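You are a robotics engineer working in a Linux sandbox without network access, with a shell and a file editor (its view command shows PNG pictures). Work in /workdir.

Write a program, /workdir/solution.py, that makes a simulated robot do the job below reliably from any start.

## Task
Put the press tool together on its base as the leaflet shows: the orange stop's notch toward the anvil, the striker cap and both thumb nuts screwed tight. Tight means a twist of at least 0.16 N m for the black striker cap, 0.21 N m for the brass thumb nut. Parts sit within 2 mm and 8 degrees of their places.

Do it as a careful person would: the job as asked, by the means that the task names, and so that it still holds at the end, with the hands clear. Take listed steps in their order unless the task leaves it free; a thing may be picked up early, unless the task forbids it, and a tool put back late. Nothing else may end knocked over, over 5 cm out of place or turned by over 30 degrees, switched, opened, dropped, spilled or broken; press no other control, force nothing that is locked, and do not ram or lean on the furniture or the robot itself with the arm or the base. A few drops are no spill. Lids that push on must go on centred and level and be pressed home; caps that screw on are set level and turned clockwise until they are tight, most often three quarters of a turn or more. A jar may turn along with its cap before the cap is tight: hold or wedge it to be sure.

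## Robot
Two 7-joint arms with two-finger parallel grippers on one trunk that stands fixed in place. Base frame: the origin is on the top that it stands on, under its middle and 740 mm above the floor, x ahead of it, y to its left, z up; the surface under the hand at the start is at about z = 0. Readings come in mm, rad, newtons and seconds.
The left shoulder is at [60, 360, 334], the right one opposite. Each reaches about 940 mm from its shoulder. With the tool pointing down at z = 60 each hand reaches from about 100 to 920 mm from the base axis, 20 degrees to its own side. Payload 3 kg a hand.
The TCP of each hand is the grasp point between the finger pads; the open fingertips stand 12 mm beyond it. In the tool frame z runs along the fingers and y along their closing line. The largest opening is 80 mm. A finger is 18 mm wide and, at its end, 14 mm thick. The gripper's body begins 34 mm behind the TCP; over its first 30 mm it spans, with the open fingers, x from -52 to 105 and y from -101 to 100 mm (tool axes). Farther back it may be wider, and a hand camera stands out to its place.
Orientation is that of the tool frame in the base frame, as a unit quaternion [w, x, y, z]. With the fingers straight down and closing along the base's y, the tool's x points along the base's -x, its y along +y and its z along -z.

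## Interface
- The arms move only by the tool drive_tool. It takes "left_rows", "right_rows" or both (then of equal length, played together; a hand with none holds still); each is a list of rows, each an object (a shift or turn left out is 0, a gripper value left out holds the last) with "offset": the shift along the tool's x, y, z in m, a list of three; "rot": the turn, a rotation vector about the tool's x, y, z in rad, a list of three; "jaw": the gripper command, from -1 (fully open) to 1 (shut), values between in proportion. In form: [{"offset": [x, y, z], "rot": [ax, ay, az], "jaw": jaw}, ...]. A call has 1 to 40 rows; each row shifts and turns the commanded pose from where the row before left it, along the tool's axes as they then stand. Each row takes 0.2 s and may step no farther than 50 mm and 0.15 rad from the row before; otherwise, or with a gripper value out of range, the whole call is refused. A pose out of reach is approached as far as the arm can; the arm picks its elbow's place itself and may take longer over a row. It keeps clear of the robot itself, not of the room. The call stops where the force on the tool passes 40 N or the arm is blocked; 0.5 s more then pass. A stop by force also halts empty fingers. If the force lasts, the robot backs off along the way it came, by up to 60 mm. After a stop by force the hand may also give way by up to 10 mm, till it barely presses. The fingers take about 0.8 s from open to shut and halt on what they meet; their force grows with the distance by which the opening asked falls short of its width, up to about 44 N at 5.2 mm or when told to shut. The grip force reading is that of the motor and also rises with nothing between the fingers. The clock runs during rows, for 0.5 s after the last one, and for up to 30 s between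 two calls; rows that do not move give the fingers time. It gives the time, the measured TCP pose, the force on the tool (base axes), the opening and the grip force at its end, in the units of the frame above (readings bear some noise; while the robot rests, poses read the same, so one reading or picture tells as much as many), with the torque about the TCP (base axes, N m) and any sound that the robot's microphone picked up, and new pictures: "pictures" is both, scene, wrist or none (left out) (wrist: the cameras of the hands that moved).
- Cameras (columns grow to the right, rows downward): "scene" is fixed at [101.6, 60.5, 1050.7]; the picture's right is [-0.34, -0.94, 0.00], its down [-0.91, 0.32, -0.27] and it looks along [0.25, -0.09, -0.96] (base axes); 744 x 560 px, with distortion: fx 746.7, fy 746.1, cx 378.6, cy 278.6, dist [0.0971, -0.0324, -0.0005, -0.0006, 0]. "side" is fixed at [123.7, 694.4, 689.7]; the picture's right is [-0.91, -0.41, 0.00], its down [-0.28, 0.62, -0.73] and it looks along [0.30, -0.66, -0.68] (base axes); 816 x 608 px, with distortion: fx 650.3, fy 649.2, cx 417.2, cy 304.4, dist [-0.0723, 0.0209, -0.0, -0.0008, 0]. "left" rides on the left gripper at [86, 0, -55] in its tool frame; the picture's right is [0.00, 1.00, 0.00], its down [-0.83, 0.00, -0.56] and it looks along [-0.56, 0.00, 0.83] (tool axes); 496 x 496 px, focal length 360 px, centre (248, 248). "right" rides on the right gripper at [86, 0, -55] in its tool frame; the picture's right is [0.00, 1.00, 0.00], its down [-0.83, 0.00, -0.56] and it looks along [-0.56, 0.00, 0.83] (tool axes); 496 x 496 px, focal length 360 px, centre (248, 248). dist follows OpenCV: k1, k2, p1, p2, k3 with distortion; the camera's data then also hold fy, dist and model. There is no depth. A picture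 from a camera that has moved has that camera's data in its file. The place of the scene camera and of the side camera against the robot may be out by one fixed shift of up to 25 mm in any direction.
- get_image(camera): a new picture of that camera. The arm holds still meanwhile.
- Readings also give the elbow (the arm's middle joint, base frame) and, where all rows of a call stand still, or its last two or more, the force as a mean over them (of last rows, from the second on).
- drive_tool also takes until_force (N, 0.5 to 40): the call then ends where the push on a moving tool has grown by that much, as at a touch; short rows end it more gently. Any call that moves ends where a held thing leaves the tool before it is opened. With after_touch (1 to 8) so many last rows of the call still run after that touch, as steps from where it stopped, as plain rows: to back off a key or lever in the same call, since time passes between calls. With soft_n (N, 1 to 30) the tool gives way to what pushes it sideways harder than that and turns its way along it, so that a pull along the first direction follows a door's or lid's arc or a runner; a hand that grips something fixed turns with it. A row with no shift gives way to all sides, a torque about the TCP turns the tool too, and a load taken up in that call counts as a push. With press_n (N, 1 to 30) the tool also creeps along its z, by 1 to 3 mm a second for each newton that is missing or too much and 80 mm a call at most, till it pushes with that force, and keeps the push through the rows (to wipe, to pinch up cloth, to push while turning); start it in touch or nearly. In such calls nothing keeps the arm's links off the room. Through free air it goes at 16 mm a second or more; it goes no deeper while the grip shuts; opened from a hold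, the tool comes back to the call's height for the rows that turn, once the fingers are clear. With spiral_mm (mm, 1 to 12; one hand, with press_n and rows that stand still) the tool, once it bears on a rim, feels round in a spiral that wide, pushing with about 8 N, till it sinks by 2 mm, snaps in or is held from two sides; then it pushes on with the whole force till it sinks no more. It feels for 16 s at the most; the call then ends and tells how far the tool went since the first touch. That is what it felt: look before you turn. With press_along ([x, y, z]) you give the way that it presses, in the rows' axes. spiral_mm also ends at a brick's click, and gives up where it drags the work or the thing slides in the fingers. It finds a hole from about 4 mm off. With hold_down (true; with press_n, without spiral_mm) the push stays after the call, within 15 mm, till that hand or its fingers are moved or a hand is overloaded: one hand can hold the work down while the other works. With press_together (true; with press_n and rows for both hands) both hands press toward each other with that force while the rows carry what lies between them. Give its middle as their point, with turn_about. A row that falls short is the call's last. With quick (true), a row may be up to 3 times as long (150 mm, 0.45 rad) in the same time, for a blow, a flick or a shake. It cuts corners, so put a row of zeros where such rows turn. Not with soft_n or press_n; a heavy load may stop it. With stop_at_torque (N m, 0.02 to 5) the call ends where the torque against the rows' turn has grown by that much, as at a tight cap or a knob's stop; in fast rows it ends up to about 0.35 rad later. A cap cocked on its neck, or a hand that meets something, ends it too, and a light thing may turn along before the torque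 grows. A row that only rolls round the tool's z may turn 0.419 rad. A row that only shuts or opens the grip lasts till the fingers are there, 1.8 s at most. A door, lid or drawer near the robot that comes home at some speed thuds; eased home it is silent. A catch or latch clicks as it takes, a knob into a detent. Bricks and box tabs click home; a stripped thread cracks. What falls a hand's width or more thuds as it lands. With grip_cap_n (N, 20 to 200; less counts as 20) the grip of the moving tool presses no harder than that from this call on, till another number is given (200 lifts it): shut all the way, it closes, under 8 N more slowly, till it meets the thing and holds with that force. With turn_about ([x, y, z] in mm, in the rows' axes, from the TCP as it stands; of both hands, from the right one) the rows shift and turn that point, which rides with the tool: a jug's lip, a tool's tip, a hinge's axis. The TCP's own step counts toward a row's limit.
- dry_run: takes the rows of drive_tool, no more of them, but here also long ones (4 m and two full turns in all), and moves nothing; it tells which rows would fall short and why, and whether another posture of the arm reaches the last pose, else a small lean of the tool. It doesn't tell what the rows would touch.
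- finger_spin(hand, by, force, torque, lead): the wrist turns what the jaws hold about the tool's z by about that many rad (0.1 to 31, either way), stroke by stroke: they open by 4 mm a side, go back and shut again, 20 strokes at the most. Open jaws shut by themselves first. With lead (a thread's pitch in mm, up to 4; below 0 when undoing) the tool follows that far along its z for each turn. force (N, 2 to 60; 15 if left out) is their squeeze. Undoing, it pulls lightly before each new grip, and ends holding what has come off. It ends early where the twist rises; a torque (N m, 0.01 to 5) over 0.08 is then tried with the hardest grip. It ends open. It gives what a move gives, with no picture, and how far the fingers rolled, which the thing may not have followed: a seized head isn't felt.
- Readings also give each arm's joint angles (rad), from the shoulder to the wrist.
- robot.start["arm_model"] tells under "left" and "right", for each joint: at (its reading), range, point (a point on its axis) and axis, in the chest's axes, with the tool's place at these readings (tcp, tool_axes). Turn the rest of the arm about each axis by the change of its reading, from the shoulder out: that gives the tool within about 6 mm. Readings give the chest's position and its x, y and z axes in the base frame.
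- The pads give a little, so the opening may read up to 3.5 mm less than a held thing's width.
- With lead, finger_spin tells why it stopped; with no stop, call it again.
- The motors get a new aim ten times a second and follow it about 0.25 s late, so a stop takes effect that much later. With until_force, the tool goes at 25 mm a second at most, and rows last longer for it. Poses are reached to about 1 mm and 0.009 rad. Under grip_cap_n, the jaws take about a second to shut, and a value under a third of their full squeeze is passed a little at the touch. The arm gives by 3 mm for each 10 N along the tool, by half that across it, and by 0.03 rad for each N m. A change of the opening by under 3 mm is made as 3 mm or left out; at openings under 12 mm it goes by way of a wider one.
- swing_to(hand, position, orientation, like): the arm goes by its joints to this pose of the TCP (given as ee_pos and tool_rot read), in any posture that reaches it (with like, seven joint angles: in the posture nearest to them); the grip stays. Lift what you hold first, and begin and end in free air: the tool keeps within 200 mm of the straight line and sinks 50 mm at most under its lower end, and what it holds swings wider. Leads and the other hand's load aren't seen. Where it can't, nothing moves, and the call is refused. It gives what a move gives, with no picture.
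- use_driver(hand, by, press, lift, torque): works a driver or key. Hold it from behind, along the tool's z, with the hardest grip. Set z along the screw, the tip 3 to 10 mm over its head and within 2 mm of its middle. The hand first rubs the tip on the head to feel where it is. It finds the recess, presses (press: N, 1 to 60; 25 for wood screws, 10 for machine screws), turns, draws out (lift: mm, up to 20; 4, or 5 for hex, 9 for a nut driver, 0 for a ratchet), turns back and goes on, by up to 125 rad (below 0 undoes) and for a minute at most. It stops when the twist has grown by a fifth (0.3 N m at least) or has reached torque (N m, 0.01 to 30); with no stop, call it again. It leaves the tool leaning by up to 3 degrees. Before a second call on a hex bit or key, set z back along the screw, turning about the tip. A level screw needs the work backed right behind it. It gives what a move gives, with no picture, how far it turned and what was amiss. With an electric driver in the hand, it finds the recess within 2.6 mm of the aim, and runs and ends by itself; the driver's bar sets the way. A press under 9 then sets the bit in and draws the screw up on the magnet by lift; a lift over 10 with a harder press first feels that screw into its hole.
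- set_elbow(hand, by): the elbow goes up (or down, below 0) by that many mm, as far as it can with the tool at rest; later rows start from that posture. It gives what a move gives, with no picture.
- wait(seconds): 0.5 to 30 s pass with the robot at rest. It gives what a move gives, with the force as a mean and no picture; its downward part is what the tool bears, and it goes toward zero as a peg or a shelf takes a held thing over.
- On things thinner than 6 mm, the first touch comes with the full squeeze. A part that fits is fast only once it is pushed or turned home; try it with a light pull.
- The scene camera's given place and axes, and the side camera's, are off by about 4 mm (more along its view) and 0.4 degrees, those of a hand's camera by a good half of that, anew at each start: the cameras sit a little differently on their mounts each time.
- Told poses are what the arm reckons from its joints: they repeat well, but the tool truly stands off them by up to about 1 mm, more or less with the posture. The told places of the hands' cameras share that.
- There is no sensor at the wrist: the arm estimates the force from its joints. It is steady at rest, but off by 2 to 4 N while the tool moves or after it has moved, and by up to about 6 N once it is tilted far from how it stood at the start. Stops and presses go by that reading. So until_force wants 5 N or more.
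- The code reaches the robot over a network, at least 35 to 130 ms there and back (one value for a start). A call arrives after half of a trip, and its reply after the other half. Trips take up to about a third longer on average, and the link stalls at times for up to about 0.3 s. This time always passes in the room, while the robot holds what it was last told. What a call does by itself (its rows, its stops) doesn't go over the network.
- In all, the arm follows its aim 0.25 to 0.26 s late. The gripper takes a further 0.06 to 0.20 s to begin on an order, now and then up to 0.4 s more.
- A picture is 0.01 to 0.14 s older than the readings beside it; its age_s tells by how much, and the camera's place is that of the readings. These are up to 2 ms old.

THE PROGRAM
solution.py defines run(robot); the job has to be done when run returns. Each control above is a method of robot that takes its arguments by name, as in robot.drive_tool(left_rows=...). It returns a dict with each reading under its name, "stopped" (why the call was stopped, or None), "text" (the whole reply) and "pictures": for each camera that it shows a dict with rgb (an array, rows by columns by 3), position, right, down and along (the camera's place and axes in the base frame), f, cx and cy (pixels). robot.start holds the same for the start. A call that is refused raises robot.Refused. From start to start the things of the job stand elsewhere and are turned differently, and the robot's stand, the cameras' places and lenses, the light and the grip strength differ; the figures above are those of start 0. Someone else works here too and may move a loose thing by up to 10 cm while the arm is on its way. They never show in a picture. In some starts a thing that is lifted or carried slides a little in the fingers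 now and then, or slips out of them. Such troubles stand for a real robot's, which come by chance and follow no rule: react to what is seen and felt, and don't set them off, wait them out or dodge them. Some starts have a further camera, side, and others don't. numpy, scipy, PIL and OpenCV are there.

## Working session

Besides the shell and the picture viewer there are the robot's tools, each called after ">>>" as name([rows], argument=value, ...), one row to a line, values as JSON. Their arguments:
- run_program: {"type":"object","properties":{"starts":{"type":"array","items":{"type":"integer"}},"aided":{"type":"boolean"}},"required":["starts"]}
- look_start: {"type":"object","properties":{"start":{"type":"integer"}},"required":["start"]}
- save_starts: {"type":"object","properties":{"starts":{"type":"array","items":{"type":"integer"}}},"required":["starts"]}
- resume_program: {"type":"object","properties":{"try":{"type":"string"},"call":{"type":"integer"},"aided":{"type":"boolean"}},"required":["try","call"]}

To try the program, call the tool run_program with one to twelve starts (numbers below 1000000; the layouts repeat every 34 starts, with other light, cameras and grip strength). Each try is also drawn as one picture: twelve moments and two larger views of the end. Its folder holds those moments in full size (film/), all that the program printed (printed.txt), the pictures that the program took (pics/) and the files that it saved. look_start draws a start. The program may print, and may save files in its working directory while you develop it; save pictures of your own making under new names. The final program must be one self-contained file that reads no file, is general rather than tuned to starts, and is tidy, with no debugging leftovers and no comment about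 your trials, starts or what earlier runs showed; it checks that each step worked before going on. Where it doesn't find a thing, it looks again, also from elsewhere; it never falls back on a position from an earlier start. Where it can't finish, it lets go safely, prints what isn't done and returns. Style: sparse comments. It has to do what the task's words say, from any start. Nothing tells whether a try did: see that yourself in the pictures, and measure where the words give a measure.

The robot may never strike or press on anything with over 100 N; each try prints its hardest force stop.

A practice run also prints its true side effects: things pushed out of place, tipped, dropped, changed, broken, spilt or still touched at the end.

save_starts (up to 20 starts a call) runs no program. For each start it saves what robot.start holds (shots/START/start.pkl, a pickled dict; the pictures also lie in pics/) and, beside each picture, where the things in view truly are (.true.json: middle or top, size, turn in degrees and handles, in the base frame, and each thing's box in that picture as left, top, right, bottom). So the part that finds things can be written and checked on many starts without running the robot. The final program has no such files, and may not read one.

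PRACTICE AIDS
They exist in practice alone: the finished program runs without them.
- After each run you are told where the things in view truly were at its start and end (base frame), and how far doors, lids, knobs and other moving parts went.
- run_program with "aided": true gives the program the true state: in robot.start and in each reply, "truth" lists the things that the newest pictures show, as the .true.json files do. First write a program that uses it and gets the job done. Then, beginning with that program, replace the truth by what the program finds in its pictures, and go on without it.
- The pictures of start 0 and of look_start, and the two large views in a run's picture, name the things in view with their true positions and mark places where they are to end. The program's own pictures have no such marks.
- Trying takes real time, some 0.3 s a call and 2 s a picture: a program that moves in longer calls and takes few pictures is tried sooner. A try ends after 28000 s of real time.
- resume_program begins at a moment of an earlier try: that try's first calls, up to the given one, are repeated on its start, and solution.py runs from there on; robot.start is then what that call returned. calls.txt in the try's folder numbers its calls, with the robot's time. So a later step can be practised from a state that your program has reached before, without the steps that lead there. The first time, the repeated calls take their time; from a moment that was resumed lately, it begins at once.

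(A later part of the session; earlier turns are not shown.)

```bash
cd /workdir; head -90 runs/032_start207/log.txt | cut -c1-220; cat dev/drop3.py; cat dev/log.py
```

```text
  #1 t2.3 drive l [488.2 247.1 370.4] F [-1.  -0.7  0.5] Tz -0.09 gap 80.0 0.2   
  #2 t3.9 drive r [ 601.5 -196.3  369.3] F [-1.6  1.1 -1.9] Tz -0.03 gap 80.0 0.1   
  #3 t6.5 swing r [ 379.9 -298.8  309.2] F [-1.7  0.8 -1.1] Tz -0.01 gap 80.0 0.0   
  #4 pic right
  #5 t14.5 swing r [382.4 -94.7 326.4] F [ 0.  -0.6 -1.5] Tz -0.11 gap 80.0 0.0   
  #6 t15.9 swing r [ 293.1 -137.6  247.2] F [-1.  1.  0.] Tz -0.05 gap 80.0 0.2   
  #7 pic right
  #8 t22.6 swing r [ 350.3 -269.6  361.4] F [ 0.8  1.3 -0.8] Tz -0.04 gap 80.0 0.1   
  #9 t23.6 swing r [ 350.  -269.6  308.6] F [-0.6 -0.3 -2. ] Tz 0.11 gap 80.0 0.1   
  #10 pic right
  #11 t25.0 swing r [ 328.3 -129.7  308.7] F [-0.3  0.5  0. ] Tz 0.09 gap 80.0 0.0   
  #12 pic right
  #13 t30.3 swing r [ 330.9 -129.7  308.5] F [ 0.7  0.7 -0.5] Tz -0.08 gap 80.0 0.0   
  #14 pic right
  #15 t34.7 swing r [ 528.7 -360.4  625.8] F [-1.7 -0.3 -1. ] Tz -0.08 gap 80.0 0.0   
  #16 t39.0 swing l [331.5  89.8 308.6] F [-0.2 -0.7  0.5] Tz 0.04 gap 80.0 0.1   
  #17 pic left
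  #18 t44.2 swing l [328.8  90.3 308.2] F [ 0.6 -1.3  0. ] Tz -0.01 gap 80.0 0.0   
  #19 pic left
  #20 t45.8 swing l [350.6 229.6 309. ] F [0.3 0.1 0.7] Tz 0.03 gap 80.0 0.1   
  #21 pic left
  #22 t52.1 swing l [331.3 310.3 308.9] F [-0.1 -0.6 -0.2] Tz 0.14 gap 80.0 0.0   
  #23 pic left
< inventory  missing {} -540.0 745.0 14.4s
     <base [306.3  29.9  60.8] tilt 0 s0.86 sh0.86 n1398 t0.96 c0.06 err [ 0.3 -0.1 -0.2] true tilt 0>
     <plate [505.3 414.7  20.9] tilt 8 s0.71 sh0.78 n324 t0.99 c0.11 err [-0.7 -0.3  0.9] true tilt 7>
     <stripper [378.9 365.3  18. ] tilt 0 s0.76 sh0.76 n474 t0.88 c0.12 err [-0.1  0.3  0. ] true tilt 0>
     <block [ 469.7 -182.8   10. ] tilt 0 s0.85 sh0.85 n473 t0.95 c0.01 >
     <rack [434.  356.1   7. ] tilt 0 s0.72 sh0.72 n370 t0.67 c0.11 err [1.  1.1 0. ] true tilt 0>
     <stop [108.4 177.5   6. ] tilt 0 s0.87 sh0.87 n374 t0.63 c0.02 err [ 0.4 -0.5  0. ] true tilt 0>
     <anvil [  76.3 -118.2   11. ] tilt 0 s0.84 sh0.84 n249 t0.92 c0.00 err [ 0.3 -0.2  0. ] true tilt 0>
     <nut [ 277.2 -203.     8. ] tilt 0 s0.73 sh0.73 n216 t0.95 c0.00 err [ 0.2 -0.   0. ] true tilt 0>
     <nut [404.2 112.3   8. ] tilt 0 s0.61 sh0.61 n203 t0.63 c0.01 err [ 0.2 -0.7  0. ] true tilt 0>
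     <collar [ 368.2 -114.7   13. ] tilt 0 s0.86 sh0.86 n230 t0.88 c0.00 err [0.2 0.3 0. ] true tilt 0>
     <collar [ 157.7 -260.7   13. ] tilt 0 s0.84 sh0.84 n191 t0.89 c0.00 err [0.7 0.3 0. ] true tilt 0>
     <cap [ 218.  -120.1   16. ] tilt 0 s0.78 sh0.78 n316 t0.93 c0.00 err [ 1.  -0.1  0. ] true tilt 0>
     <spring [150.6 -28.1  16. ] tilt 0 s0.91 sh0.91 n176 t0.95 c0.00 err [ 0.6 -0.1  0. ] true tilt 0>
     <spring [342.4 185.2  16. ] tilt 0 s0.81 sh0.81 n232 t0.90 c0.00 err [-0.6  0.2  0. ] true tilt 0>
     <punch [ 342.3 -223.3   33.5] tilt 0 s0.71 sh0.71 n347 t0.95 c0.00 err [ 0.3 -0.3 -0.5] true tilt 0>
     <dowel [ 468.5 -176.8   23. ] tilt 0 s0.67 sh0.80 n125 t0.66 c0.35 err [-0.5  1.2  0. ] true tilt 0>
     <dowel [ 465.3 -136.6   23. ] tilt 0 s0.61 sh0.79 n142 t0.63 c0.35 err [-0.7  1.4  0. ] true tilt 0>
< clutter [([322.0, 541.0], [48.0, 70.0])]
  #24 t71.4 swing l [582.3 414.7 205.2] F [ 0.  -1.3  0.3] Tz 0.33 gap 80.0 0.1   
  #25 pic left
  #26 t76.7 swing l [428.3 414.8 205.8] F [ 0.  -0.2  1.2] Tz -0.06 gap 80.0 0.0   
  #27 pic left
< inspect <plate [505.9 414.7  19.6] tilt 7 s0.71 sh0.78 n324 t0.99 c0.11 err [-0.1 -0.3 -0.4] true tilt 7> [<plate [505.9 414.7  19.6] tilt 7 s0.75 sh0.84 n501 t0.97 c0.10 err [-0.1 -0.3 -0.4] true tilt 7>] kept 1.4s
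  #28 t82.7 swing l [455.7 365.2 202.8] F [-1.2 -0.9 -0.7] Tz 0.1 gap 80.0 0.0   
  #29 pic left
  #30 t88.0 swing l [528.7 360.4 625.9] F [ 0.5 -0.3  0.4] Tz -0.06 gap 80.0 0.1   
  #31 t91.2 swing r [574.5 155.  247.6] F [ 0.3 -0.1 -0.4] Tz -0.14 gap 80.0 0.0   
  #32 t92.8 swing r [301.2 364.8 203.1] F [-0.1  1.3 -1.2] Tz -0.16 gap 80.0 0.0   
  #33 pic right
< inspect <stripper [378.8 365.6  18. ] tilt 0 s0.76 sh0.76 n474 t0.88 c0.12 err [-0.2  0.6  0. ] true tilt 0> [<stripper [378.8 365.6  18. ] tilt 0 s0.83 sh0.83 n390 t0.86 c0.14 err [-0.2  0.6  0. ] true tilt 0>] kept 0
< direct_pick -> [leg(left 2.3 gap 52) grip(30 0.0 askew 0.0 lie 0) leg(left 1.8 gap 38)] 1.5s
> pick <anvil [  76.3 -118.2   11. ] tilt 0 s0.84 sh0.84 n249 t0.92 c0.00 err [ 0.3 -0.2  0. ] true tilt 0> leg(left 2.3 gap 52) grip(30 0.0 askew 0.0 lie 0) leg(left 1.8 gap 38)
  #34 t95.8 drive l [528.8 360.2 625.6] F [ 0.  -0.7  0. ] Tz -0.15 gap 52.1 0.0   
  #35 t99.3 swing r [529.2 -25.9 534.8] F [ 0.2 -0.4 -1. ] Tz 0.06 gap 80.0 0.0   
  #36 t100.7 swing r [ 527.9 -360.7  626. ] F [-0.8 -0.3 -0.4] Tz -0.13 gap 80.0 0.0   
  #37 t102.3 swing l [546.7  55.5 505.2] F [-0.2  0.3  0.5] Tz -0.02 gap 52.1 0.1   
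  #38 t104.8 swing l [  75.9 -117.9   84.4] F [-0.9  0.5  0. ] Tz -0.04 gap 52.1 0.0   
  #39 pic left
< find_part -> True <anvil [  75.1 -118.    11. ] tilt 0 s0.93 sh0.93 n88 t0.95 c0.06 err [-0.9  0.   0. ] true tilt 0> 0.0s
  #40 t106.3 drive l [  75.3 -118.1   49. ] F [-1.4 -0.6  0.5] Tz -0.02 gap 52.1 0.0   
  #41 t107.9 drive l [  75.3 -118.2   23.8] F [ 0.  -0.4  0.8] Tz 0.14 gap 52.1 0.1 {'until_force': 12}  
  #42 pic left
< find_part -> True <anvil [  75.3 -118.    11. ] tilt 0 s0.91 sh0.91 n92 t0.89 c0.07 err [-0.7  0.   0. ] true tilt 0> 0.0s
  #43 t109.8 drive l [  75.5 -118.2   23.9] F [ 0.2 -0.1  0.9] Tz 0.14 gap 29.4 34.7   
  #44 t111.0 drive l [  75.1 -117.9   83.5] F [-0.4 -0.8 -0.2] Tz -0.04 gap 29.4 34.6   
> deliver left seat:anvil
  #45 t113.1 swing l [ 162.3 -120.3  130. ] F [-0.6 -0.3 -0.5] Tz -0.07 gap 29.4 35.2   
  #46 t114.9 swing l [226.6  45.7 142.8] F [ 1.1 -1.7 -0.6] Tz -0.23 gap 29.4 35.1   
  #47 t116.6 swing l [306.7  29.9 117.7] F [-1.   0.  -0.6] Tz -0.16 gap 29.4 35.0   
  #48 t117.6 swing l [306.1  29.9  65.9] F [-0.5  0.  -0.1] Tz 0.06 gap 29.4 34.6   
  #49 pic left
< HELD anvil true-grasp [-0.  -0.1 -0.1] tilt 0 seen-true [-0.3  0.1  0. ] tilt 1 sh 0.88
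< find_load -> None 0.0s
< find_base -> True <base [305.9  30.1  60.8] tilt 0 s0.57 sh0.78 n242 t0.90 c0.02 err [-0.1  0.1 -0.2] true tilt 0> 0.1s
  #50 t119.0 drive l [306.1  30.3  52.4] F [ 0.9 -0.7 -1.2] Tz 0.03 gap 29.4 35.4   
  #51 pic left
< HELD anvil true-grasp [ 0.3 -0.6  0.4] tilt 0 seen-true [-0.9  0.5 -0.3] tilt 0 sh 0.96
< find_load -> None 0.0s
  #52 t120.0 drive l [308.5  31.2  63.9] F [ 0.2 -0.6 -1. ] Tz -0.1 gap 29.4 34.7   
  #53 t121.0 drive l [308.5  31.2  63.9] F [ 0.  -0.6  0.3] Tz -0.08 gap 42.4 0.1   
  #54 t121.8 drive l [309.   31.   89.2] F [ 0.1 -1.8  0. ] Tz -0.16 gap 42.4 0.1   
  #55 t123.0 drive l [307.9  30.9  88.9] F [ 0.7 -1.8  0.1] Tz -0.01 gap 0.0 27.9   
DROP anvil [307.9  30.9  88.9] 2.5695207943449354
  #56 t123.8 drive l [307.9  30.9  88.9] F [ 0.7 -1.7  0.1] Tz 0.0 gap 0.0 27.1   
!! dropped on purpose; trying again
> recover seat:anvil
_ins = Job.insert
_DROPPED = collections.Counter()
def _ins2(job, hand, goal, to_touch):
    seat = next(s for s in job.seats if not s.done)
    if _DROPPED[seat] < (2 if seat.kind == 'anvil' else 1):
        _DROPPED[seat] += 1
        rng = np.random.default_rng(int(abs(hand.pose.pos[0]) * 10))
        a = rng.uniform(0, 6.3); r = rng.uniform(1, 3.5)
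        hand.shift(vec(r * np.cos(a), r * np.sin(a), rng.uniform(0, 14)))
        hand.set_jaws(min(hand.load.width + 12, 80)); hand.shift(25 * UP); hand.set_jaws(0); log('DROP', seat.kind, hand.pose.pos, r)
        hand.shift(-0.1 * UP)
        raise Trouble('dropped on purpose')
    return _ins(job, hand, goal, to_touch)
Job.insert = _ins2


# ---- development logging
import pickle as _pk, time as _tm, os as _os, sys as _sys, traceback as _tb
_LOG = open('log.txt', 'w', buffering=1)
np.set_printoptions(precision=1, suppress=True, linewidth=200)
def log(*a): print(*a, file=_LOG)
_KIND={'press tool base':'base','brass anvil':'anvil','steel dowel':'dowel','orange back stop':'stop','black stop collar':'collar','blue die spring':'spring','silver stripper plate':'stripper','red top plate':'plate','steel punch':'punch','black striker cap':'cap','brass thumb nut':'nut','wooden pin block':'block','wooden plate rest':'rack','press tool leaflet':'leaflet'}
class Spy:
    truth = None
    def __init__(s, robot):
        s._r = robot; s.start = robot.start; s.Refused = robot.Refused; s.n = 0; s.last = robot.start; s.job = None
        _os.makedirs('rec', exist_ok=True)
    def __getattr__(s, name):
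        f = getattr(s._r, name)
        def g(**kw):
            s.n += 1
            try: r = f(**kw)
            except s.Refused as e:
                log(f'  #{s.n} REFUSED', name, e, np.array(kw.get('position', 0)), np.round(kw.get('like', 0), 2).tolist()); raise
            if name == 'get_image':
                Spy.truth = r.get('truth')
                c = kw['camera']
                p = dict(r['pictures'][c]); p['rgb'] = cv2.imencode('.png', p['rgb'])[1]
                state = s.job and {'things': [(t.kind, t.pose.pos, t.pose.rot) for t in s.job.room.things], 'loads': {h.name: (h.load.kind, h.load.pose.pos, h.load.pose.rot) for h in s.job.rig.hands if h.load}}
                _pk.dump((c, p, dict({k: v for k, v in s.last.items() if k not in ('pictures', 'text', 'truth', 'arm_model')}, state=state), r.get('truth')), open(f'rec/{s.n:04d}_{c}.pkl', 'wb'))
                log(f'  #{s.n} pic {c}')
            else:
                s.last = r
                h = kw.get('hand') or ('left' if 'left_rows' in kw else 'right')
                o = {k: (round(v, 2) if isinstance(v, float) else v) for k, v in kw.items() if k not in ('hand', 'left_rows', 'right_rows', 'position', 'orientation', 'like', 'press_along')}
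                extra = (r['stopped'] or '').split('): ')[-1][:60]
                heard = [l for l in r.get('text', '').split('\n') if 'sound' in l or 'micro' in l or 'hear' in l]
                log(f"  #{s.n} t{r['time']} {name[:5]} {h[0]}", np.array(r[h + '_ee_pos']), 'F', np.array(r[h + '_ft_force']), 'Tz', r[h + '_torque'][2], 'gap', r[h + '_finger_gap'], r[h + '_grip_force'], o or '', extra or '', heard or '')
            return r
        return g
def _vs_truth(kind, middle):
    T = [t for t in Spy.truth or [] if _KIND.get(t['name']) == kind]
    if not T: return ''
    t = min(T, key=lambda t: np.linalg.norm(middle - t['centre']))
    return f"err {middle - t['centre']} true tilt {t.get('tilt')}"
def _show(x):
    if isinstance(x, Sighting): return f'<{x.kind} {x.middle} tilt {np.degrees(x.pose.tilt):.0f} s{x.score:.2f} sh{x.fit.share:.2f} n{x.fit.count} t{x.tinted:.2f} c{x.crowded:.2f} {_vs_truth(x.kind, x.middle)}>'
    if isinstance(x, Thing): return f'<{x.kind} {x.pose.pos}' + (f' lie {x.lie}' if x.kind in LIES and x.lie else '') + '>'
    if isinstance(x, Seat): return f'seat:{x.kind}'
    if isinstance(x, Hand): return x.name
    if isinstance(x, Leg): return f'leg({x.hand.name} {x.cost:.1f} gap {x.gap})'
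    if isinstance(x, Grip): return f'grip({x.width} {x.cost:.1f} askew {x.askew} lie {x.lie})'
    if isinstance(x, (list, tuple)): return '[' + ' '.join(filter(None, map(_show, x))) + ']'
    if isinstance(x, (Picture, Pose)): return ''
    return f'{x:.2f}' if isinstance(x, float) else str(x)
_DEPTH = [0]
_SEEN = []
def _wrap(cls, name, before=True, seen=False):
    f = getattr(cls, name)
    def g(self, *a, **k):
        if before: log('>', name, *map(_show, a))
        t = _tm.process_time(); del _SEEN[:]
        r = f(self, *a, **k)
        if not before: log('<', name, '->', _show(r), *(map(_show, sorted(_SEEN, key=lambda s: -s.score)[:2]) if seen else ()), '%.1fs' % (_tm.process_time() - t))
        return r
    setattr(cls, name, g)
for _n in ('recover', 'pick', 'put_down', 'set_aside', 'deliver', 'tighten', 'find_near', 'find_lost', 'relocate_base', 'finish', 'search'): _wrap(Job, _n)
for _n in ('find_base', 'find_part', 'find_load', 'height_over_seat'): _wrap(Job, _n, False, True)
_insp = Job.inspect
def _insp2(self, part):
    t = _tm.process_time(); del _SEEN[:]; _insp(self, part); s = [x for x in _SEEN if x.pose is part.pose]
    log('< inspect', _show(part), _show(s[-1:]), 'kept' if part in self.room.things else 'DROPPED', '%.1fs' % (_tm.process_time() - t))
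Job.inspect = _insp2
_hs = held_sighting
def held_sighting(load, picture):
    r = _hs(load, picture); T = [t for t in Spy.truth or [] if _KIND.get(t['name']) == load.kind]
    if T:
        t = min(T, key=lambda t: np.linalg.norm(picture.tool.pos - t['centre'])); c = picture.tool.inverse()(t['centre'])
        log('< HELD', load.kind, 'true-grasp', c - load.grip.tool.inverse()(load.shape.height / 2 * UP), 'tilt', t.get('tilt'), 'seen-true', picture.tool.inverse()(r.middle) - c, 'tilt %.0f sh %.2f' % (np.degrees(r.pose.tilt), r.fit.share))
    del _SEEN[:]
    return r
for _n in ('direct_pick', 'insert', 'twist_borne', 'measure'): _wrap(Job, _n, False)
_si = Sighting.__init__
def _si2(self, *a, **k): _si(self, *a, **k); _SEEN.append(self)
Sighting.__init__ = _si2
_inv = inventory
def inventory(room, pictures, wanted):
    old = list(room.things); w = dict(wanted); t = _tm.process_time(); _inv(room, pictures, wanted); del _SEEN[:]
    log('< inventory', w if len(w) < 8 else '', 'missing', dict(+wanted), room.right_wall, room.back_wall, '%.1fs' % (_tm.process_time() - t))
    for t in room.things:
        if t not in old: log('    ', _show(t))
_clutter = clutter
def clutter(room, pictures):
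    r = _clutter(room, pictures); log('< clutter', [(t.pose.pos[:2].round().tolist(), t.shape.solids[0].half[:2].round().tolist()) for t in r]); return r
_gone = Job.gone
def _gone2(self, pictures):
    r = _gone(self, pictures)
    if r: log('< GONE', _show(r))
    return r
Job.gone = _gone2
_ji = Job.__init__
def _ji2(self, rig): _ji(self, rig); rig.robot.job = self
Job.__init__ = _ji2
_print = print
def print(*a, **k):
    if not k: _print('!!', *a, file=_LOG)
    if isinstance(_sys.exception(), ValueError): _print('!! VALUEERROR', _tb.format_exc(), file=_LOG)
    if k or 'trying' not in str(a[0]): _print(*a, **k)
_run = run
def run(robot):
    try: _run(Spy(robot))
    except Exception:
        log('!! CRASH', _tb.format_exc()); raise
    log('cpu', _tm.process_time())
_route = Planner.route
def _route2(self, start, goal, balls, rng):
    t = _tm.process_time(); r = _route(self, start, goal, balls, rng)
    if r is None:
        q = np.array([start, goal]); pl, ro = self.arm.frames(q)
        log('< NO ROUTE', start.round(2).tolist(), goal.round(2).tolist(), pl[:, 6].round().tolist(), 'arm', self.arm_gap(q), 'hand', self.hand_gap(pl[:, 6], ro[:, 6], balls), '%.1fs' % (_tm.process_time() - t))
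    return r
Planner.route = _route2
```

```bash
cd /workdir; cat src/00_head.py src/10_shapes.py src/30_picture.py
```

```text
"""Puts the press tool together on its base, in the leaflet's order.

Lengths are in mm and angles in rad, in the robot's base frame unless a name says otherwise.
"""
import collections
import contextlib
import copy
import functools
import heapq
import itertools

import cv2
import numpy as np
from scipy import fft
from scipy.spatial.transform import Rotation

UP = np.array([0.0, 0.0, 1.0])
TOOL_DOWN = np.diag([-1.0, 1.0, -1.0])


class Trouble(Exception):
    """A step that did not work out."""


class Hopeless(Exception):
    """A step that is not worth another try."""


def vec(*values):
    return np.array(values, float)


def unit(v):
    return v / np.maximum(np.linalg.norm(v, axis=-1, keepdims=True), 1e-9)


def wrap(angle, period=2 * np.pi):
    return (angle + period / 2) % period - period / 2


def ramp(values, zero, one):
    return np.clip((values - zero) / (one - zero), 0, 1)


def axis_turn(angle, i, j):
    angle = np.asarray(angle, float)
    rot = np.zeros(angle.shape + (3, 3))
    rot[..., 3 - i - j, 3 - i - j] = 1
    rot[..., i, i] = rot[..., j, j] = np.cos(angle)
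    rot[..., j, i] = np.sin(angle)
    rot[..., i, j] = -rot[..., j, i]
    return rot


def rot_x(angle):
    return axis_turn(angle, 1, 2)


def rot_y(angle):
    return axis_turn(angle, 2, 0)


def rot_z(angle):
    return axis_turn(angle, 0, 1)


def from_rotvec(v):
    return Rotation.from_rotvec(v).as_matrix()


def to_rotvec(rot):
    return Rotation.from_matrix(rot).as_rotvec()


def apply(rot, v):
    return (rot @ np.asarray(v, float)[..., None])[..., 0]


class Pose:
    """A place and a turn; `a @ b` chains poses and `a(points)` carries points out of a's frame."""

    def __init__(self, pos=(0, 0, 0), rot=None):
        self.pos = np.array(pos, float)
        self.rot = np.eye(3) if rot is None else np.array(rot, float)

    def __matmul__(self, other):
        return Pose(self(other.pos), self.rot @ other.rot)

    def __call__(self, points):
        return np.asarray(points, float) @ self.rot.T + self.pos

    def inverse(self):
        return Pose(-self.rot.T @ self.pos, self.rot.T)

    def moved(self, shift):
        return Pose(self.pos + shift, self.rot)

    def toward(self, other, share):
        turn = from_rotvec(share * to_rotvec(self.rot.T @ other.rot))
        return Pose(self.pos + share * (other.pos - self.pos), self.rot @ turn)

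    def apart(self, other):
        """Distance and angle to another pose."""
        return np.linalg.norm(other.pos - self.pos), np.linalg.norm(to_rotvec(self.rot.T @ other.rot))

    @property
    def yaw(self):
        return np.arctan2(self.rot[1, 0], self.rot[0, 0])

    @property
    def tilt(self):
        return np.arccos(np.clip(self.rot[2, 2], -1, 1))


def flat_pose(x, y, z=0.0, yaw=0.0):
    return Pose((x, y, z), rot_z(yaw))


# ---------------------------------------------------------------- shapes

class Solid:
    """An upright prism whose outline is a rectangle with round corners, or a circle."""

    def __init__(self, half_x, half_y, corner, z0, z1, x=0.0, y=0.0, bevel=0.5):
        self.centre = vec(x, y, (z0 + z1) / 2)
        self.half = vec(half_x, half_y, (z1 - z0) / 2)
        self.corner, self.bevel, self.z0, self.z1 = corner, bevel, z0, z1
        self.round = corner == half_x == half_y

    def distance(self, points):
        d = np.abs(points - self.centre) - self.half
        dx, dy, dz = d[..., 0] + self.corner, d[..., 1] + self.corner, d[..., 2]
        side = np.hypot(np.maximum(dx, 0), np.maximum(dy, 0)) + np.minimum(np.maximum(dx, dy), 0) - self.corner
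        return np.hypot(np.maximum(side, 0), np.maximum(dz, 0)) + np.minimum(np.maximum(side, dz), 0)

    def hides(self, points, eye, grow):
        """Which points lie in or behind the solid, grown by a margin, as seen from the eye."""
        start, ray = points - self.centre, eye - points + 1e-9
        half = self.half + grow - (0 if self.round else 0.3 * self.corner * vec(1, 1, 0))
        a, b = (-half - start) / ray, (half - start) / ray
        enter = functools.reduce(np.maximum, np.minimum(a, b).T, 0)
        leave = functools.reduce(np.minimum, np.maximum(a, b).T, 1)
        hidden = enter < leave
        if self.round:
            nearest = -(start[:, :2] * ray[:, :2]).sum(1) / (ray[:, :2] ** 2).sum(1)
            at = start + np.clip(nearest, enter, np.maximum(enter, leave))[:, None] * ray
            hidden &= np.hypot(at[:, 0], at[:, 1]) < half[0]
        return hidden

    @functools.lru_cache(maxsize=256)
    def outline(self, step):
        """Points round the outline at z = 0, with their outward normals."""
        core = self.half[:2] - self.corner
        points, normals = [], []
        for k, signs in enumerate(((1, 1), (-1, 1), (-1, -1), (1, -1))):
            count = max(int(self.corner * np.pi / 2 / step + 0.5), 5 if self.round else 1)
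            angle = (k + (np.arange(count) + 0.5) / count) * np.pi / 2
            arc = np.c_[np.cos(angle), np.sin(angle)]
            count = int(2 * core[k % 2] / step)
            out = rot_z((k + 1) * np.pi / 2)[:2, 0]
            run = np.outer((np.arange(count) + 0.5) / max(count, 1) * 2 * core[k % 2], (-out[1], out[0]))
            points += [core * signs + self.corner * arc, core * signs + self.corner * out + run]
            normals += [arc, np.tile(out, (count, 1))]
        points, normals = np.concatenate(points) + self.centre[:2], np.concatenate(normals)
        return np.c_[points, np.zeros(len(points))], np.c_[normals, np.zeros(len(points))]

    def silhouette(self, eye, step):
        """Points and tangents of the outer contour as seen from the eye."""
        ring, out = self.outline(step)
        facing = ((eye - ring) * out).sum(1)
        points, tangents = [], []
        for z, up in ((self.z1, 1), (self.z0, -1)):
            height = (eye[2] - z) * up
            on = facing * height < 0
            normal = unit(abs(height) * out[on] + np.abs(facing[on, None]) * up * UP)
            points.append(ring[on] + z * UP + self.bevel * (normal - out[on] - up * UP))
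            tangents.append(np.cross(UP, out[on]))
        away = np.hypot(*(eye - self.centre)[:2])
        if self.round and away > self.corner:
            bearing = np.arctan2(*(eye - self.centre)[1::-1])
            view = max(away / np.linalg.norm(eye - self.centre), 0.2)
            heights = np.arange(self.z0 + 1.5, self.z1 - 1, step / view)
            for side in (1, -1):
                foot = self.centre * (1, 1, 0) + self.corner * rot_z(bearing + side * np.arccos(self.corner / away))[:, 0]
                points.append(foot + np.outer(heights, UP))
                tangents.append(np.tile(UP, (len(heights), 1)))
        return np.concatenate(points), np.concatenate(tangents)


def drum(radius, z0, z1, x=0.0, y=0.0, bevel=0.5):
    return Solid(radius, radius, radius, z0, z1, x, y, bevel)


def rim(solid, step=2.0):
    ring, out = solid.outline(step)
    return ring + solid.z1 * UP, np.cross(UP, out)


def circle(radius, z, x=0.0, y=0.0):
    return rim(drum(radius, z, z, x, y))


def stroke(*corners, step=2.0):
    points, tangents = [], []
    for a, b in zip(np.array(corners[:-1], float), np.array(corners[1:], float)):
        count = max(int(np.linalg.norm(b - a) / step), 2)
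        points.append(a + np.outer((np.arange(count) + 0.5) / count, b - a))
        tangents.append(np.tile(unit(b - a), (count, 1)))
    return np.concatenate(points), np.concatenate(tangents)


class Shape:
    """Solids, and marks on them such as the rims of holes. The origin is the middle of the foot."""

    def __init__(self, solids, marks=(), step=2.0, cut=None):
        self.solids, self.marks, self.step, self.cut = solids, marks, step, cut
        self.height = max((s.z1 for s in solids), default=0)
        self.radius = max((np.hypot(*s.centre[:2]) + np.hypot(*(s.half[:2] - s.corner)) + s.corner
                           for s in solids), default=0)
        self.round = all(s.round and not s.centre[:2].any() for s in solids)

    def distance(self, points):
        return np.min([s.distance(points) for s in self.solids], axis=0)

    def corners(self):
        return np.concatenate([s.outline(8.0)[0] + z * UP for s in self.solids for z in (s.z0, s.z1)])

    def hides(self, points, eye, grow):
        hidden = np.zeros(len(points), bool)
        for s in self.solids:
            hidden |= s.hides(points, eye, grow)
        return hidden

    def edges(self, eye):
        """Points and tangents of the edges that the eye sees."""
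        parts = [s.silhouette(eye, self.step) for s in self.solids] + list(self.marks)
        points, tangents = (np.concatenate(column) for column in zip(*parts))
        shown = ~self.hides(points, eye, -0.9)
        if self.cut:
            shown &= self.cut.distance(points) > 0
        return points[shown], tangents[shown]


POST_X, POST_TOP, BASE_TOP = 60.0, 122.0, 24.0
DOWEL_X, DOWEL_Y = 24.0, 36.0
BLOCK_HOLES, RACK_TOP = (-46.0, -6.0, 34.0), 14.0

SHAPES = {
    "base": Shape(
        [Solid(85, 52, 6.3, 0, BASE_TOP, bevel=1.2)]
        + [drum(r, z0, z1, s * POST_X) for s in (1, -1) for r, z0, z1 in ((8, BASE_TOP, 101), (4.9, 101, POST_TOP - 0.5))],
        [stroke((-25, -36, BASE_TOP), (25, -36, BASE_TOP), (0, -48, BASE_TOP), (-25, -36, BASE_TOP)),
         rim(Solid(84.6, 51.6, 6, 0, BASE_TOP - 0.4), 4.0), circle(16.5, BASE_TOP)]
        + [circle(5.4, BASE_TOP, s * DOWEL_X, DOWEL_Y) for s in (1, -1)], step=3.0, cut=Solid(90, 60, 0, -1, 10)),
    "anvil": Shape([drum(14.9, 0, 22, bevel=0.8)], [circle(9.5, 22)]),
    "dowel": Shape([drum(3.95, 0, 34, bevel=1.0)], [circle(3.6, 34)], step=1.2),
    "stop": Shape([Solid(35.9, 10.8, 0.5, 0, 12, bevel=0.2)],
                  [stroke((-11.5, -10.3, z), (0, -1.5, z), (11.5, -10.3, z)) for z in (0, 12)]
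                  + [circle(5.1, z, s * DOWEL_X, 2) for s in (1, -1) for z in (0, 12)], cut=Solid(12, 0.7, 0, -1, 13, y=-11.1)),
    "collar": Shape([drum(12.9, 0, 26, bevel=0.8)], [circle(9.1, z) for z in (0, 26)]),
    "stripper": Shape([Solid(78, 18, 7, 0, 8)], [circle(7.6, 8)] + [circle(9.5, 8, s * POST_X) for s in (1, -1)], step=3.0),
    "spring": Shape([drum(12.8, 0.6, 32, bevel=0.1)], [circle(8.6, z) for z in (0.6, 32)]),
    "plate": Shape([Solid(80, 22.9, 7.6, 0, 14), drum(13.8, 14, 20, bevel=1.2)],
                   [circle(11.3, 20)] + [circle(9.4, 14, s * POST_X) for s in (1, -1)], step=3.0),
    "punch": Shape([drum(5.9, 0, 52.5), drum(9.9, 52.5, 67)], [circle(9.6, 67)], step=1.5),
    "cap": Shape([drum(18.9, 0, 20, bevel=1.3), drum(9, 20, 32, bevel=1.0)], [circle(14.3, 0)]),
    "nut": Shape([drum(15.9, 5, 16), drum(9, 0, 5)], [circle(5.5, z) for z in (0, 16)]),
    "block": Shape([Solid(70, 23, 3.3, 0, 20)], [circle(6, 20, x) for x in BLOCK_HOLES], step=3.0),
    "rack": Shape([Solid(6, 105, 0.5, 0, 14, x=s * 30) for s in (1, -1)]
                  + [Solid(24, 6, 0.5, 0, 8, y=s * 90) for s in (1, -1)], step=4.0),
    "leaflet": Shape([Solid(210, 148.5, 0.5, -4, 0, y=148.5)], step=8.0),
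}
LEAFLET_LEAN = np.radians(62)

# The ways in which a part may lie: upright first, then as it may be left after slipping from the fingers.
ON_SIDE, ON_HEAD = rot_y(np.pi / 2), rot_y(np.pi)
FALLS = {"dowel": [ON_SIDE], "collar": [ON_SIDE], "spring": [ON_SIDE], "punch": [rot_y(np.pi / 2 - 0.076), ON_HEAD],
         "anvil": [ON_SIDE, ON_HEAD], "nut": [ON_SIDE, ON_HEAD], "cap": [ON_SIDE, rot_y(2.24), ON_HEAD],
         "stop": [ON_SIDE @ rot_z(np.pi / 2), ON_SIDE @ rot_z(-np.pi / 2)]}
LIES = {kind: [np.eye(3)] + FALLS.get(kind, []) for kind in SHAPES}


def resting(kind, rot):
    """The pose in which a part, turned so, touches the table with its middle over the origin."""
    shape = SHAPES[kind]
    return Pose(np.r_[-shape.height / 2 * rot[:2, 2], -(shape.corners @ rot[2]).min()], rot)


class Thing:
    """A shape somewhere in the room; `doubt` is the margin that the arms keep to it."""

    def __init__(self, kind, pose, doubt=2.0, shape=None):
        self.kind, self.pose, self.doubt = kind, pose, doubt
        self.shape = shape or SHAPES[kind]

    @property
    def middle(self):
        return self.pose(self.shape.height / 2 * UP)

    @property
    def foot(self):
        """The point under its middle that is as low as it reaches."""
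        return np.r_[self.middle[:2], self.pose(self.shape.corners)[:, 2].min()]

    @property
    def lie(self):
        return int(np.argmax([rot[2] @ self.pose.rot[2] for rot in LIES[self.kind]]))

    @property
    def slant(self):
        """How far it is tilted out of its lie."""
        return np.arccos(min(LIES[self.kind][self.lie][2] @ self.pose.rot[2], 1))

    def distance(self, points):
        return self.shape.distance(self.pose.inverse()(points)) - self.doubt

    def hides(self, points, eye, grow=1.0):
        inverse = self.pose.inverse()
        return self.shape.hides(inverse(points), inverse(eye), grow)


# ---------------------------------------------------------------- pictures and edge fitting

def sample(image, pixels, outside=0):
    """Image values at pixel positions of any batch shape."""
    flat = pixels.reshape(-1, 2).astype(np.float32)
    count = len(flat)
    flat = np.resize(flat, (count // 1024 + 1, 1024, 2))
    values = cv2.remap(image, flat, None, cv2.INTER_LINEAR, borderValue=(outside,) * 4)
    return values.reshape((-1,) + image.shape[2:])[:count].reshape(pixels.shape[:-1] + image.shape[2:])


def told_place(data):
    return Pose(data["position"], Rotation.from_matrix(np.c_[data["right"], data["down"], data["along"]]).as_matrix())


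class Picture:
    """A camera picture with its colours taken relative to the green table top."""

    def __init__(self, data, place, table=None):
        self.place = place
        self.focal, self.centre = data["f"], vec(data["cx"], data["cy"]) - 0.5
        rgb = np.asarray(data["rgb"], np.float32)
        self.size = vec(*rgb.shape[1::-1])
        self.blockers = []
        coarse = np.dstack(np.meshgrid(*[np.arange(1.5, n, 4) for n in self.size]))
        self.floor = self.onto(coarse, 0.0)
        self.open = self.rays(coarse)[..., 2] < -0.15
        smooth = cv2.GaussianBlur(rgb, (0, 0), 1.0)
        self.table = self.table_colour(smooth, table)
        log = np.log((smooth + 8) / (self.table + 8))
        self.colours = cv2.merge([log[..., 0] - log[..., 1], log[..., 2] - log[..., 1], log[..., 1]])
        r, g, b = cv2.split(cv2.GaussianBlur(rgb, (0, 0), 0.8) / self.table)
        channels = cv2.merge([(r + g + b) / 3, 1.5 * (r - g), 1.5 * (b - g)])
        dx, dy = (cv2.Scharr(channels, -1, *order) / 32 for order in ((1, 0), (0, 1)))
        self.tensor = cv2.merge([(dx * dx).sum(2), (dx * dy).sum(2), (dy * dy).sum(2)])

    def table_colour(self, smooth, known):
        colours = smooth[2::4, 2::4][self.open & (self.floor[..., 0] > -60) & (self.floor[..., 0] < 700)]
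        chroma = np.log((colours[:, [0, 2]] + 8) / (colours[:, 1:2] + 8))
        if known is None:
            green = (chroma.mean(1) < -0.08) & (np.abs(chroma[:, 0] - chroma[:, 1]) < 0.25)
        else:
            green = np.linalg.norm(chroma - np.log((known[[0, 2]] + 8) / (known[1] + 8)), axis=1) < 0.06
        green &= colours[:, 1] > 50
        self.sees_table = green.sum() > 300
        if not self.sees_table:
            return vec(135, 148, 127).astype(np.float32) if known is None else known
        level = np.median(colours[green, 1])
        red, blue = (level + 8) * np.exp(np.median(chroma[green], 0)) - 8
        return vec(red, level, blue).astype(np.float32)

    def project(self, points):
        local = (points - self.place.pos) @ self.place.rot
        depth = local[..., 2:]
        plane = np.where(depth > 0.3 * np.linalg.norm(local, axis=-1, keepdims=True),
                         local[..., :2] / np.maximum(depth, 1e-3), 9.0)
        return plane * self.focal + self.centre

    def rays(self, pixels):
        plane = (np.asarray(pixels, float) - self.centre) / self.focal
        return np.concatenate([plane, np.ones_like(plane[..., :1])], -1) @ self.place.rot.T

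    def onto(self, pixels, z):
        """Where the pixels' rays meet a level plane."""
        rays = self.rays(pixels)
        return self.place.pos + rays * (z - self.place.pos[2]) / np.minimum(rays[..., 2:], -1e-3)

    def inside(self, pixels, margin=3):
        return ((pixels > margin) & (pixels < self.size - 1 - margin)).all(-1)

    def overlooks(self, point):
        """Whether a point is in the frame, not far away and seen from well above."""
        sight = self.place.pos - point
        return self.inside(self.project(point)) and np.linalg.norm(sight) < min(650, 3 * sight[2])

    def without(self, *things):
        """The same picture, leaving out of account whatever these things hide."""
        view = copy.copy(self)
        for thing in things:
            hidden = thing.hides(self.floor.reshape(-1, 3), self.place.pos).reshape(self.open.shape)
            if hidden.any():
                view.blockers, view.open = view.blockers + [thing], view.open & ~hidden
        return view

    def shows(self, points):
        """Which points lie in the frame and behind nothing."""
        shown = self.inside(self.project(points))
        for thing in self.blockers if shown.any() else ():
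            shown &= ~thing.hides(points, self.place.pos)
        return shown

    def mm_per_pixel(self, point):
        return max((point - self.place.pos) @ self.place.rot[:, 2], 1.0) / self.focal

    def edge_strength(self, pixels, normals):
        """Colour change across the given edge normals, less the change along them."""
        xx, xy, yy = np.moveaxis(sample(self.tensor, pixels), -1, 0)
        nx, ny = normals[..., 0], normals[..., 1]
        across = np.maximum(xx * nx * nx + 2 * xy * nx * ny + yy * ny * ny, 0)
        return np.sqrt(across) - np.sqrt(np.maximum(xx + yy - across, 0))

    def edges_of(self, shape, pose):
        """The visible edge points of a shape, their pixels and their normals in the picture."""
        points, tangents = shape.edges(pose.inverse()(self.place.pos))
        points, tangents = pose(points), tangents @ pose.rot.T
        shown = self.shows(points)
        points, tangents = points[shown], tangents[shown]
        pixels = self.project(points)
        along = unit(self.project(points + 0.1 * tangents) - pixels)
        return points, pixels, np.c_[along[:, 1], -along[:, 0]]

    def find_edges(self, pixels, normals, reach):
        """Offsets in pixels to the nearest strong edges along the normals, and a weight for each."""
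        steps = np.arange(-reach, reach + 0.01, 0.5)
        profile = self.edge_strength(pixels[:, None] + steps[:, None] * normals[:, None], normals[:, None])
        left, peak, right = profile[:, :-2], profile[:, 1:-1], profile[:, 2:]
        merit = np.where((peak >= left) & (peak > right), np.sqrt(np.clip(peak, 0, 0.25)), 0)
        merit = merit * np.exp(-0.5 * (steps[1:-1] / (0.6 * reach)) ** 2)
        best = np.arange(len(pixels)), merit.argmax(1)
        left, peak, right = left[best], peak[best], right[best]
        offset = steps[1:-1][best[1]] + 0.25 * (left - right) / np.minimum(left - 2 * peak + right, -1e-6)
        weight = np.clip((peak - 0.008) / 0.03, 0, 1) * (merit[best] > 0)
        return np.where(weight > 0, offset, 0), weight


def freedoms(shifts=(), turns=()):
    """Directions in which a fit may move a thing, each scaled by how far it is likely to go."""
    return np.array([np.r_[s, 0, 0, 0] for s in shifts] + [np.r_[0, 0, 0, t] for t in turns], float).T


def shows_yaw(shape, pose):
    return not shape.round or abs(pose.rot[2, 2]) < 0.7


def on_table(shape, pose, spread=20.0):
    return freedoms(spread * np.eye(3)[:2], [UP * spread / max(shape.radius, shape.height / 2)] * int(shows_yaw(shape, pose)))


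class Fit:
    """Moves a shape until its edges lie on edges of the pictures.

    `share` is the part of the visible edge points that found an edge, `count` their number
    and `error` the likely error along each freedom, as a part of its scale.
    """

    def __init__(self, shape, pose, pictures, free, reaches, pivot=None, anchor=None):
        pivot = shape.height / 2 * UP if pivot is None else pivot
        anchor = anchor or pose
        centre = anchor(pivot)
        state = np.linalg.pinv(free) @ np.r_[pose(pivot) - centre, to_rotvec(pose.rot @ anchor.rot.T)]
        for reach in np.repeat(reaches, 2):
            rows, offsets, weights = [], [], []
            for picture in pictures:
                points, pixels, normals = picture.edges_of(shape, pose)
                offset, weight = picture.find_edges(pixels, normals, reach)
                slope = np.stack([((picture.project(points + 0.1 * e) - pixels) * normals).sum(1) * 10 for e in np.eye(3)], 1)
                rows.append(np.c_[slope, np.cross(points - pose(pivot), slope)] @ free)
                offsets.append(offset)
                weights.append(weight)
            rows, offsets, weights = map(np.concatenate, (rows, offsets, weights))
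            step = np.zeros(len(state))
            for scale in reach * vec(0.5, 0.35, 0.25, 0.25):
                trust = weights / (1 + ((offsets - rows @ step) / scale) ** 2) ** 2 / (2 * scale) ** 2
                normal = rows.T @ (rows * trust[:, None]) + np.eye(len(state))
                step = np.linalg.solve(normal, rows.T @ (trust * offsets) - state)
            state += step
            change = free @ state
            rot = from_rotvec(change[3:]) @ anchor.rot
            pose = Pose(centre + change[:3] - rot @ pivot, rot)
        self.pose, self.count = pose, len(offsets)
        self.share = (np.minimum(2 * weights, 1) * (np.abs(offsets - rows @ step) < 1.1)).sum() / max(self.count, 1)
        self.error = np.sqrt(np.diag(np.linalg.inv(normal)))


def slide(shape, pose, pictures, shifts):
    """The pose after that shift, of those given, which lays the shape's edges best on the pictures' edges."""
    total = -1e-3 * np.linalg.norm(shifts, axis=1)
    for picture in pictures:
        points, _, normals = picture.edges_of(shape, pose)
        every = len(points) // 90 + 1
        points, normals = points[::every], normals[::every]
        strength = picture.edge_strength(picture.project(points + shifts[:, None]), normals)
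        total += np.tanh(strength / 0.04).sum(1)
    return pose.moved(shifts[total.argmax()])


def grid(radius, step, axes=np.eye(3)[:2]):
    line = np.arange(-int(radius / step), int(radius / step) + 1) * step
    cells = np.stack(np.meshgrid(*[line] * len(axes)), -1).reshape(-1, len(axes))
    return cells[np.linalg.norm(cells, axis=1) <= radius] @ np.asarray(axes)
```

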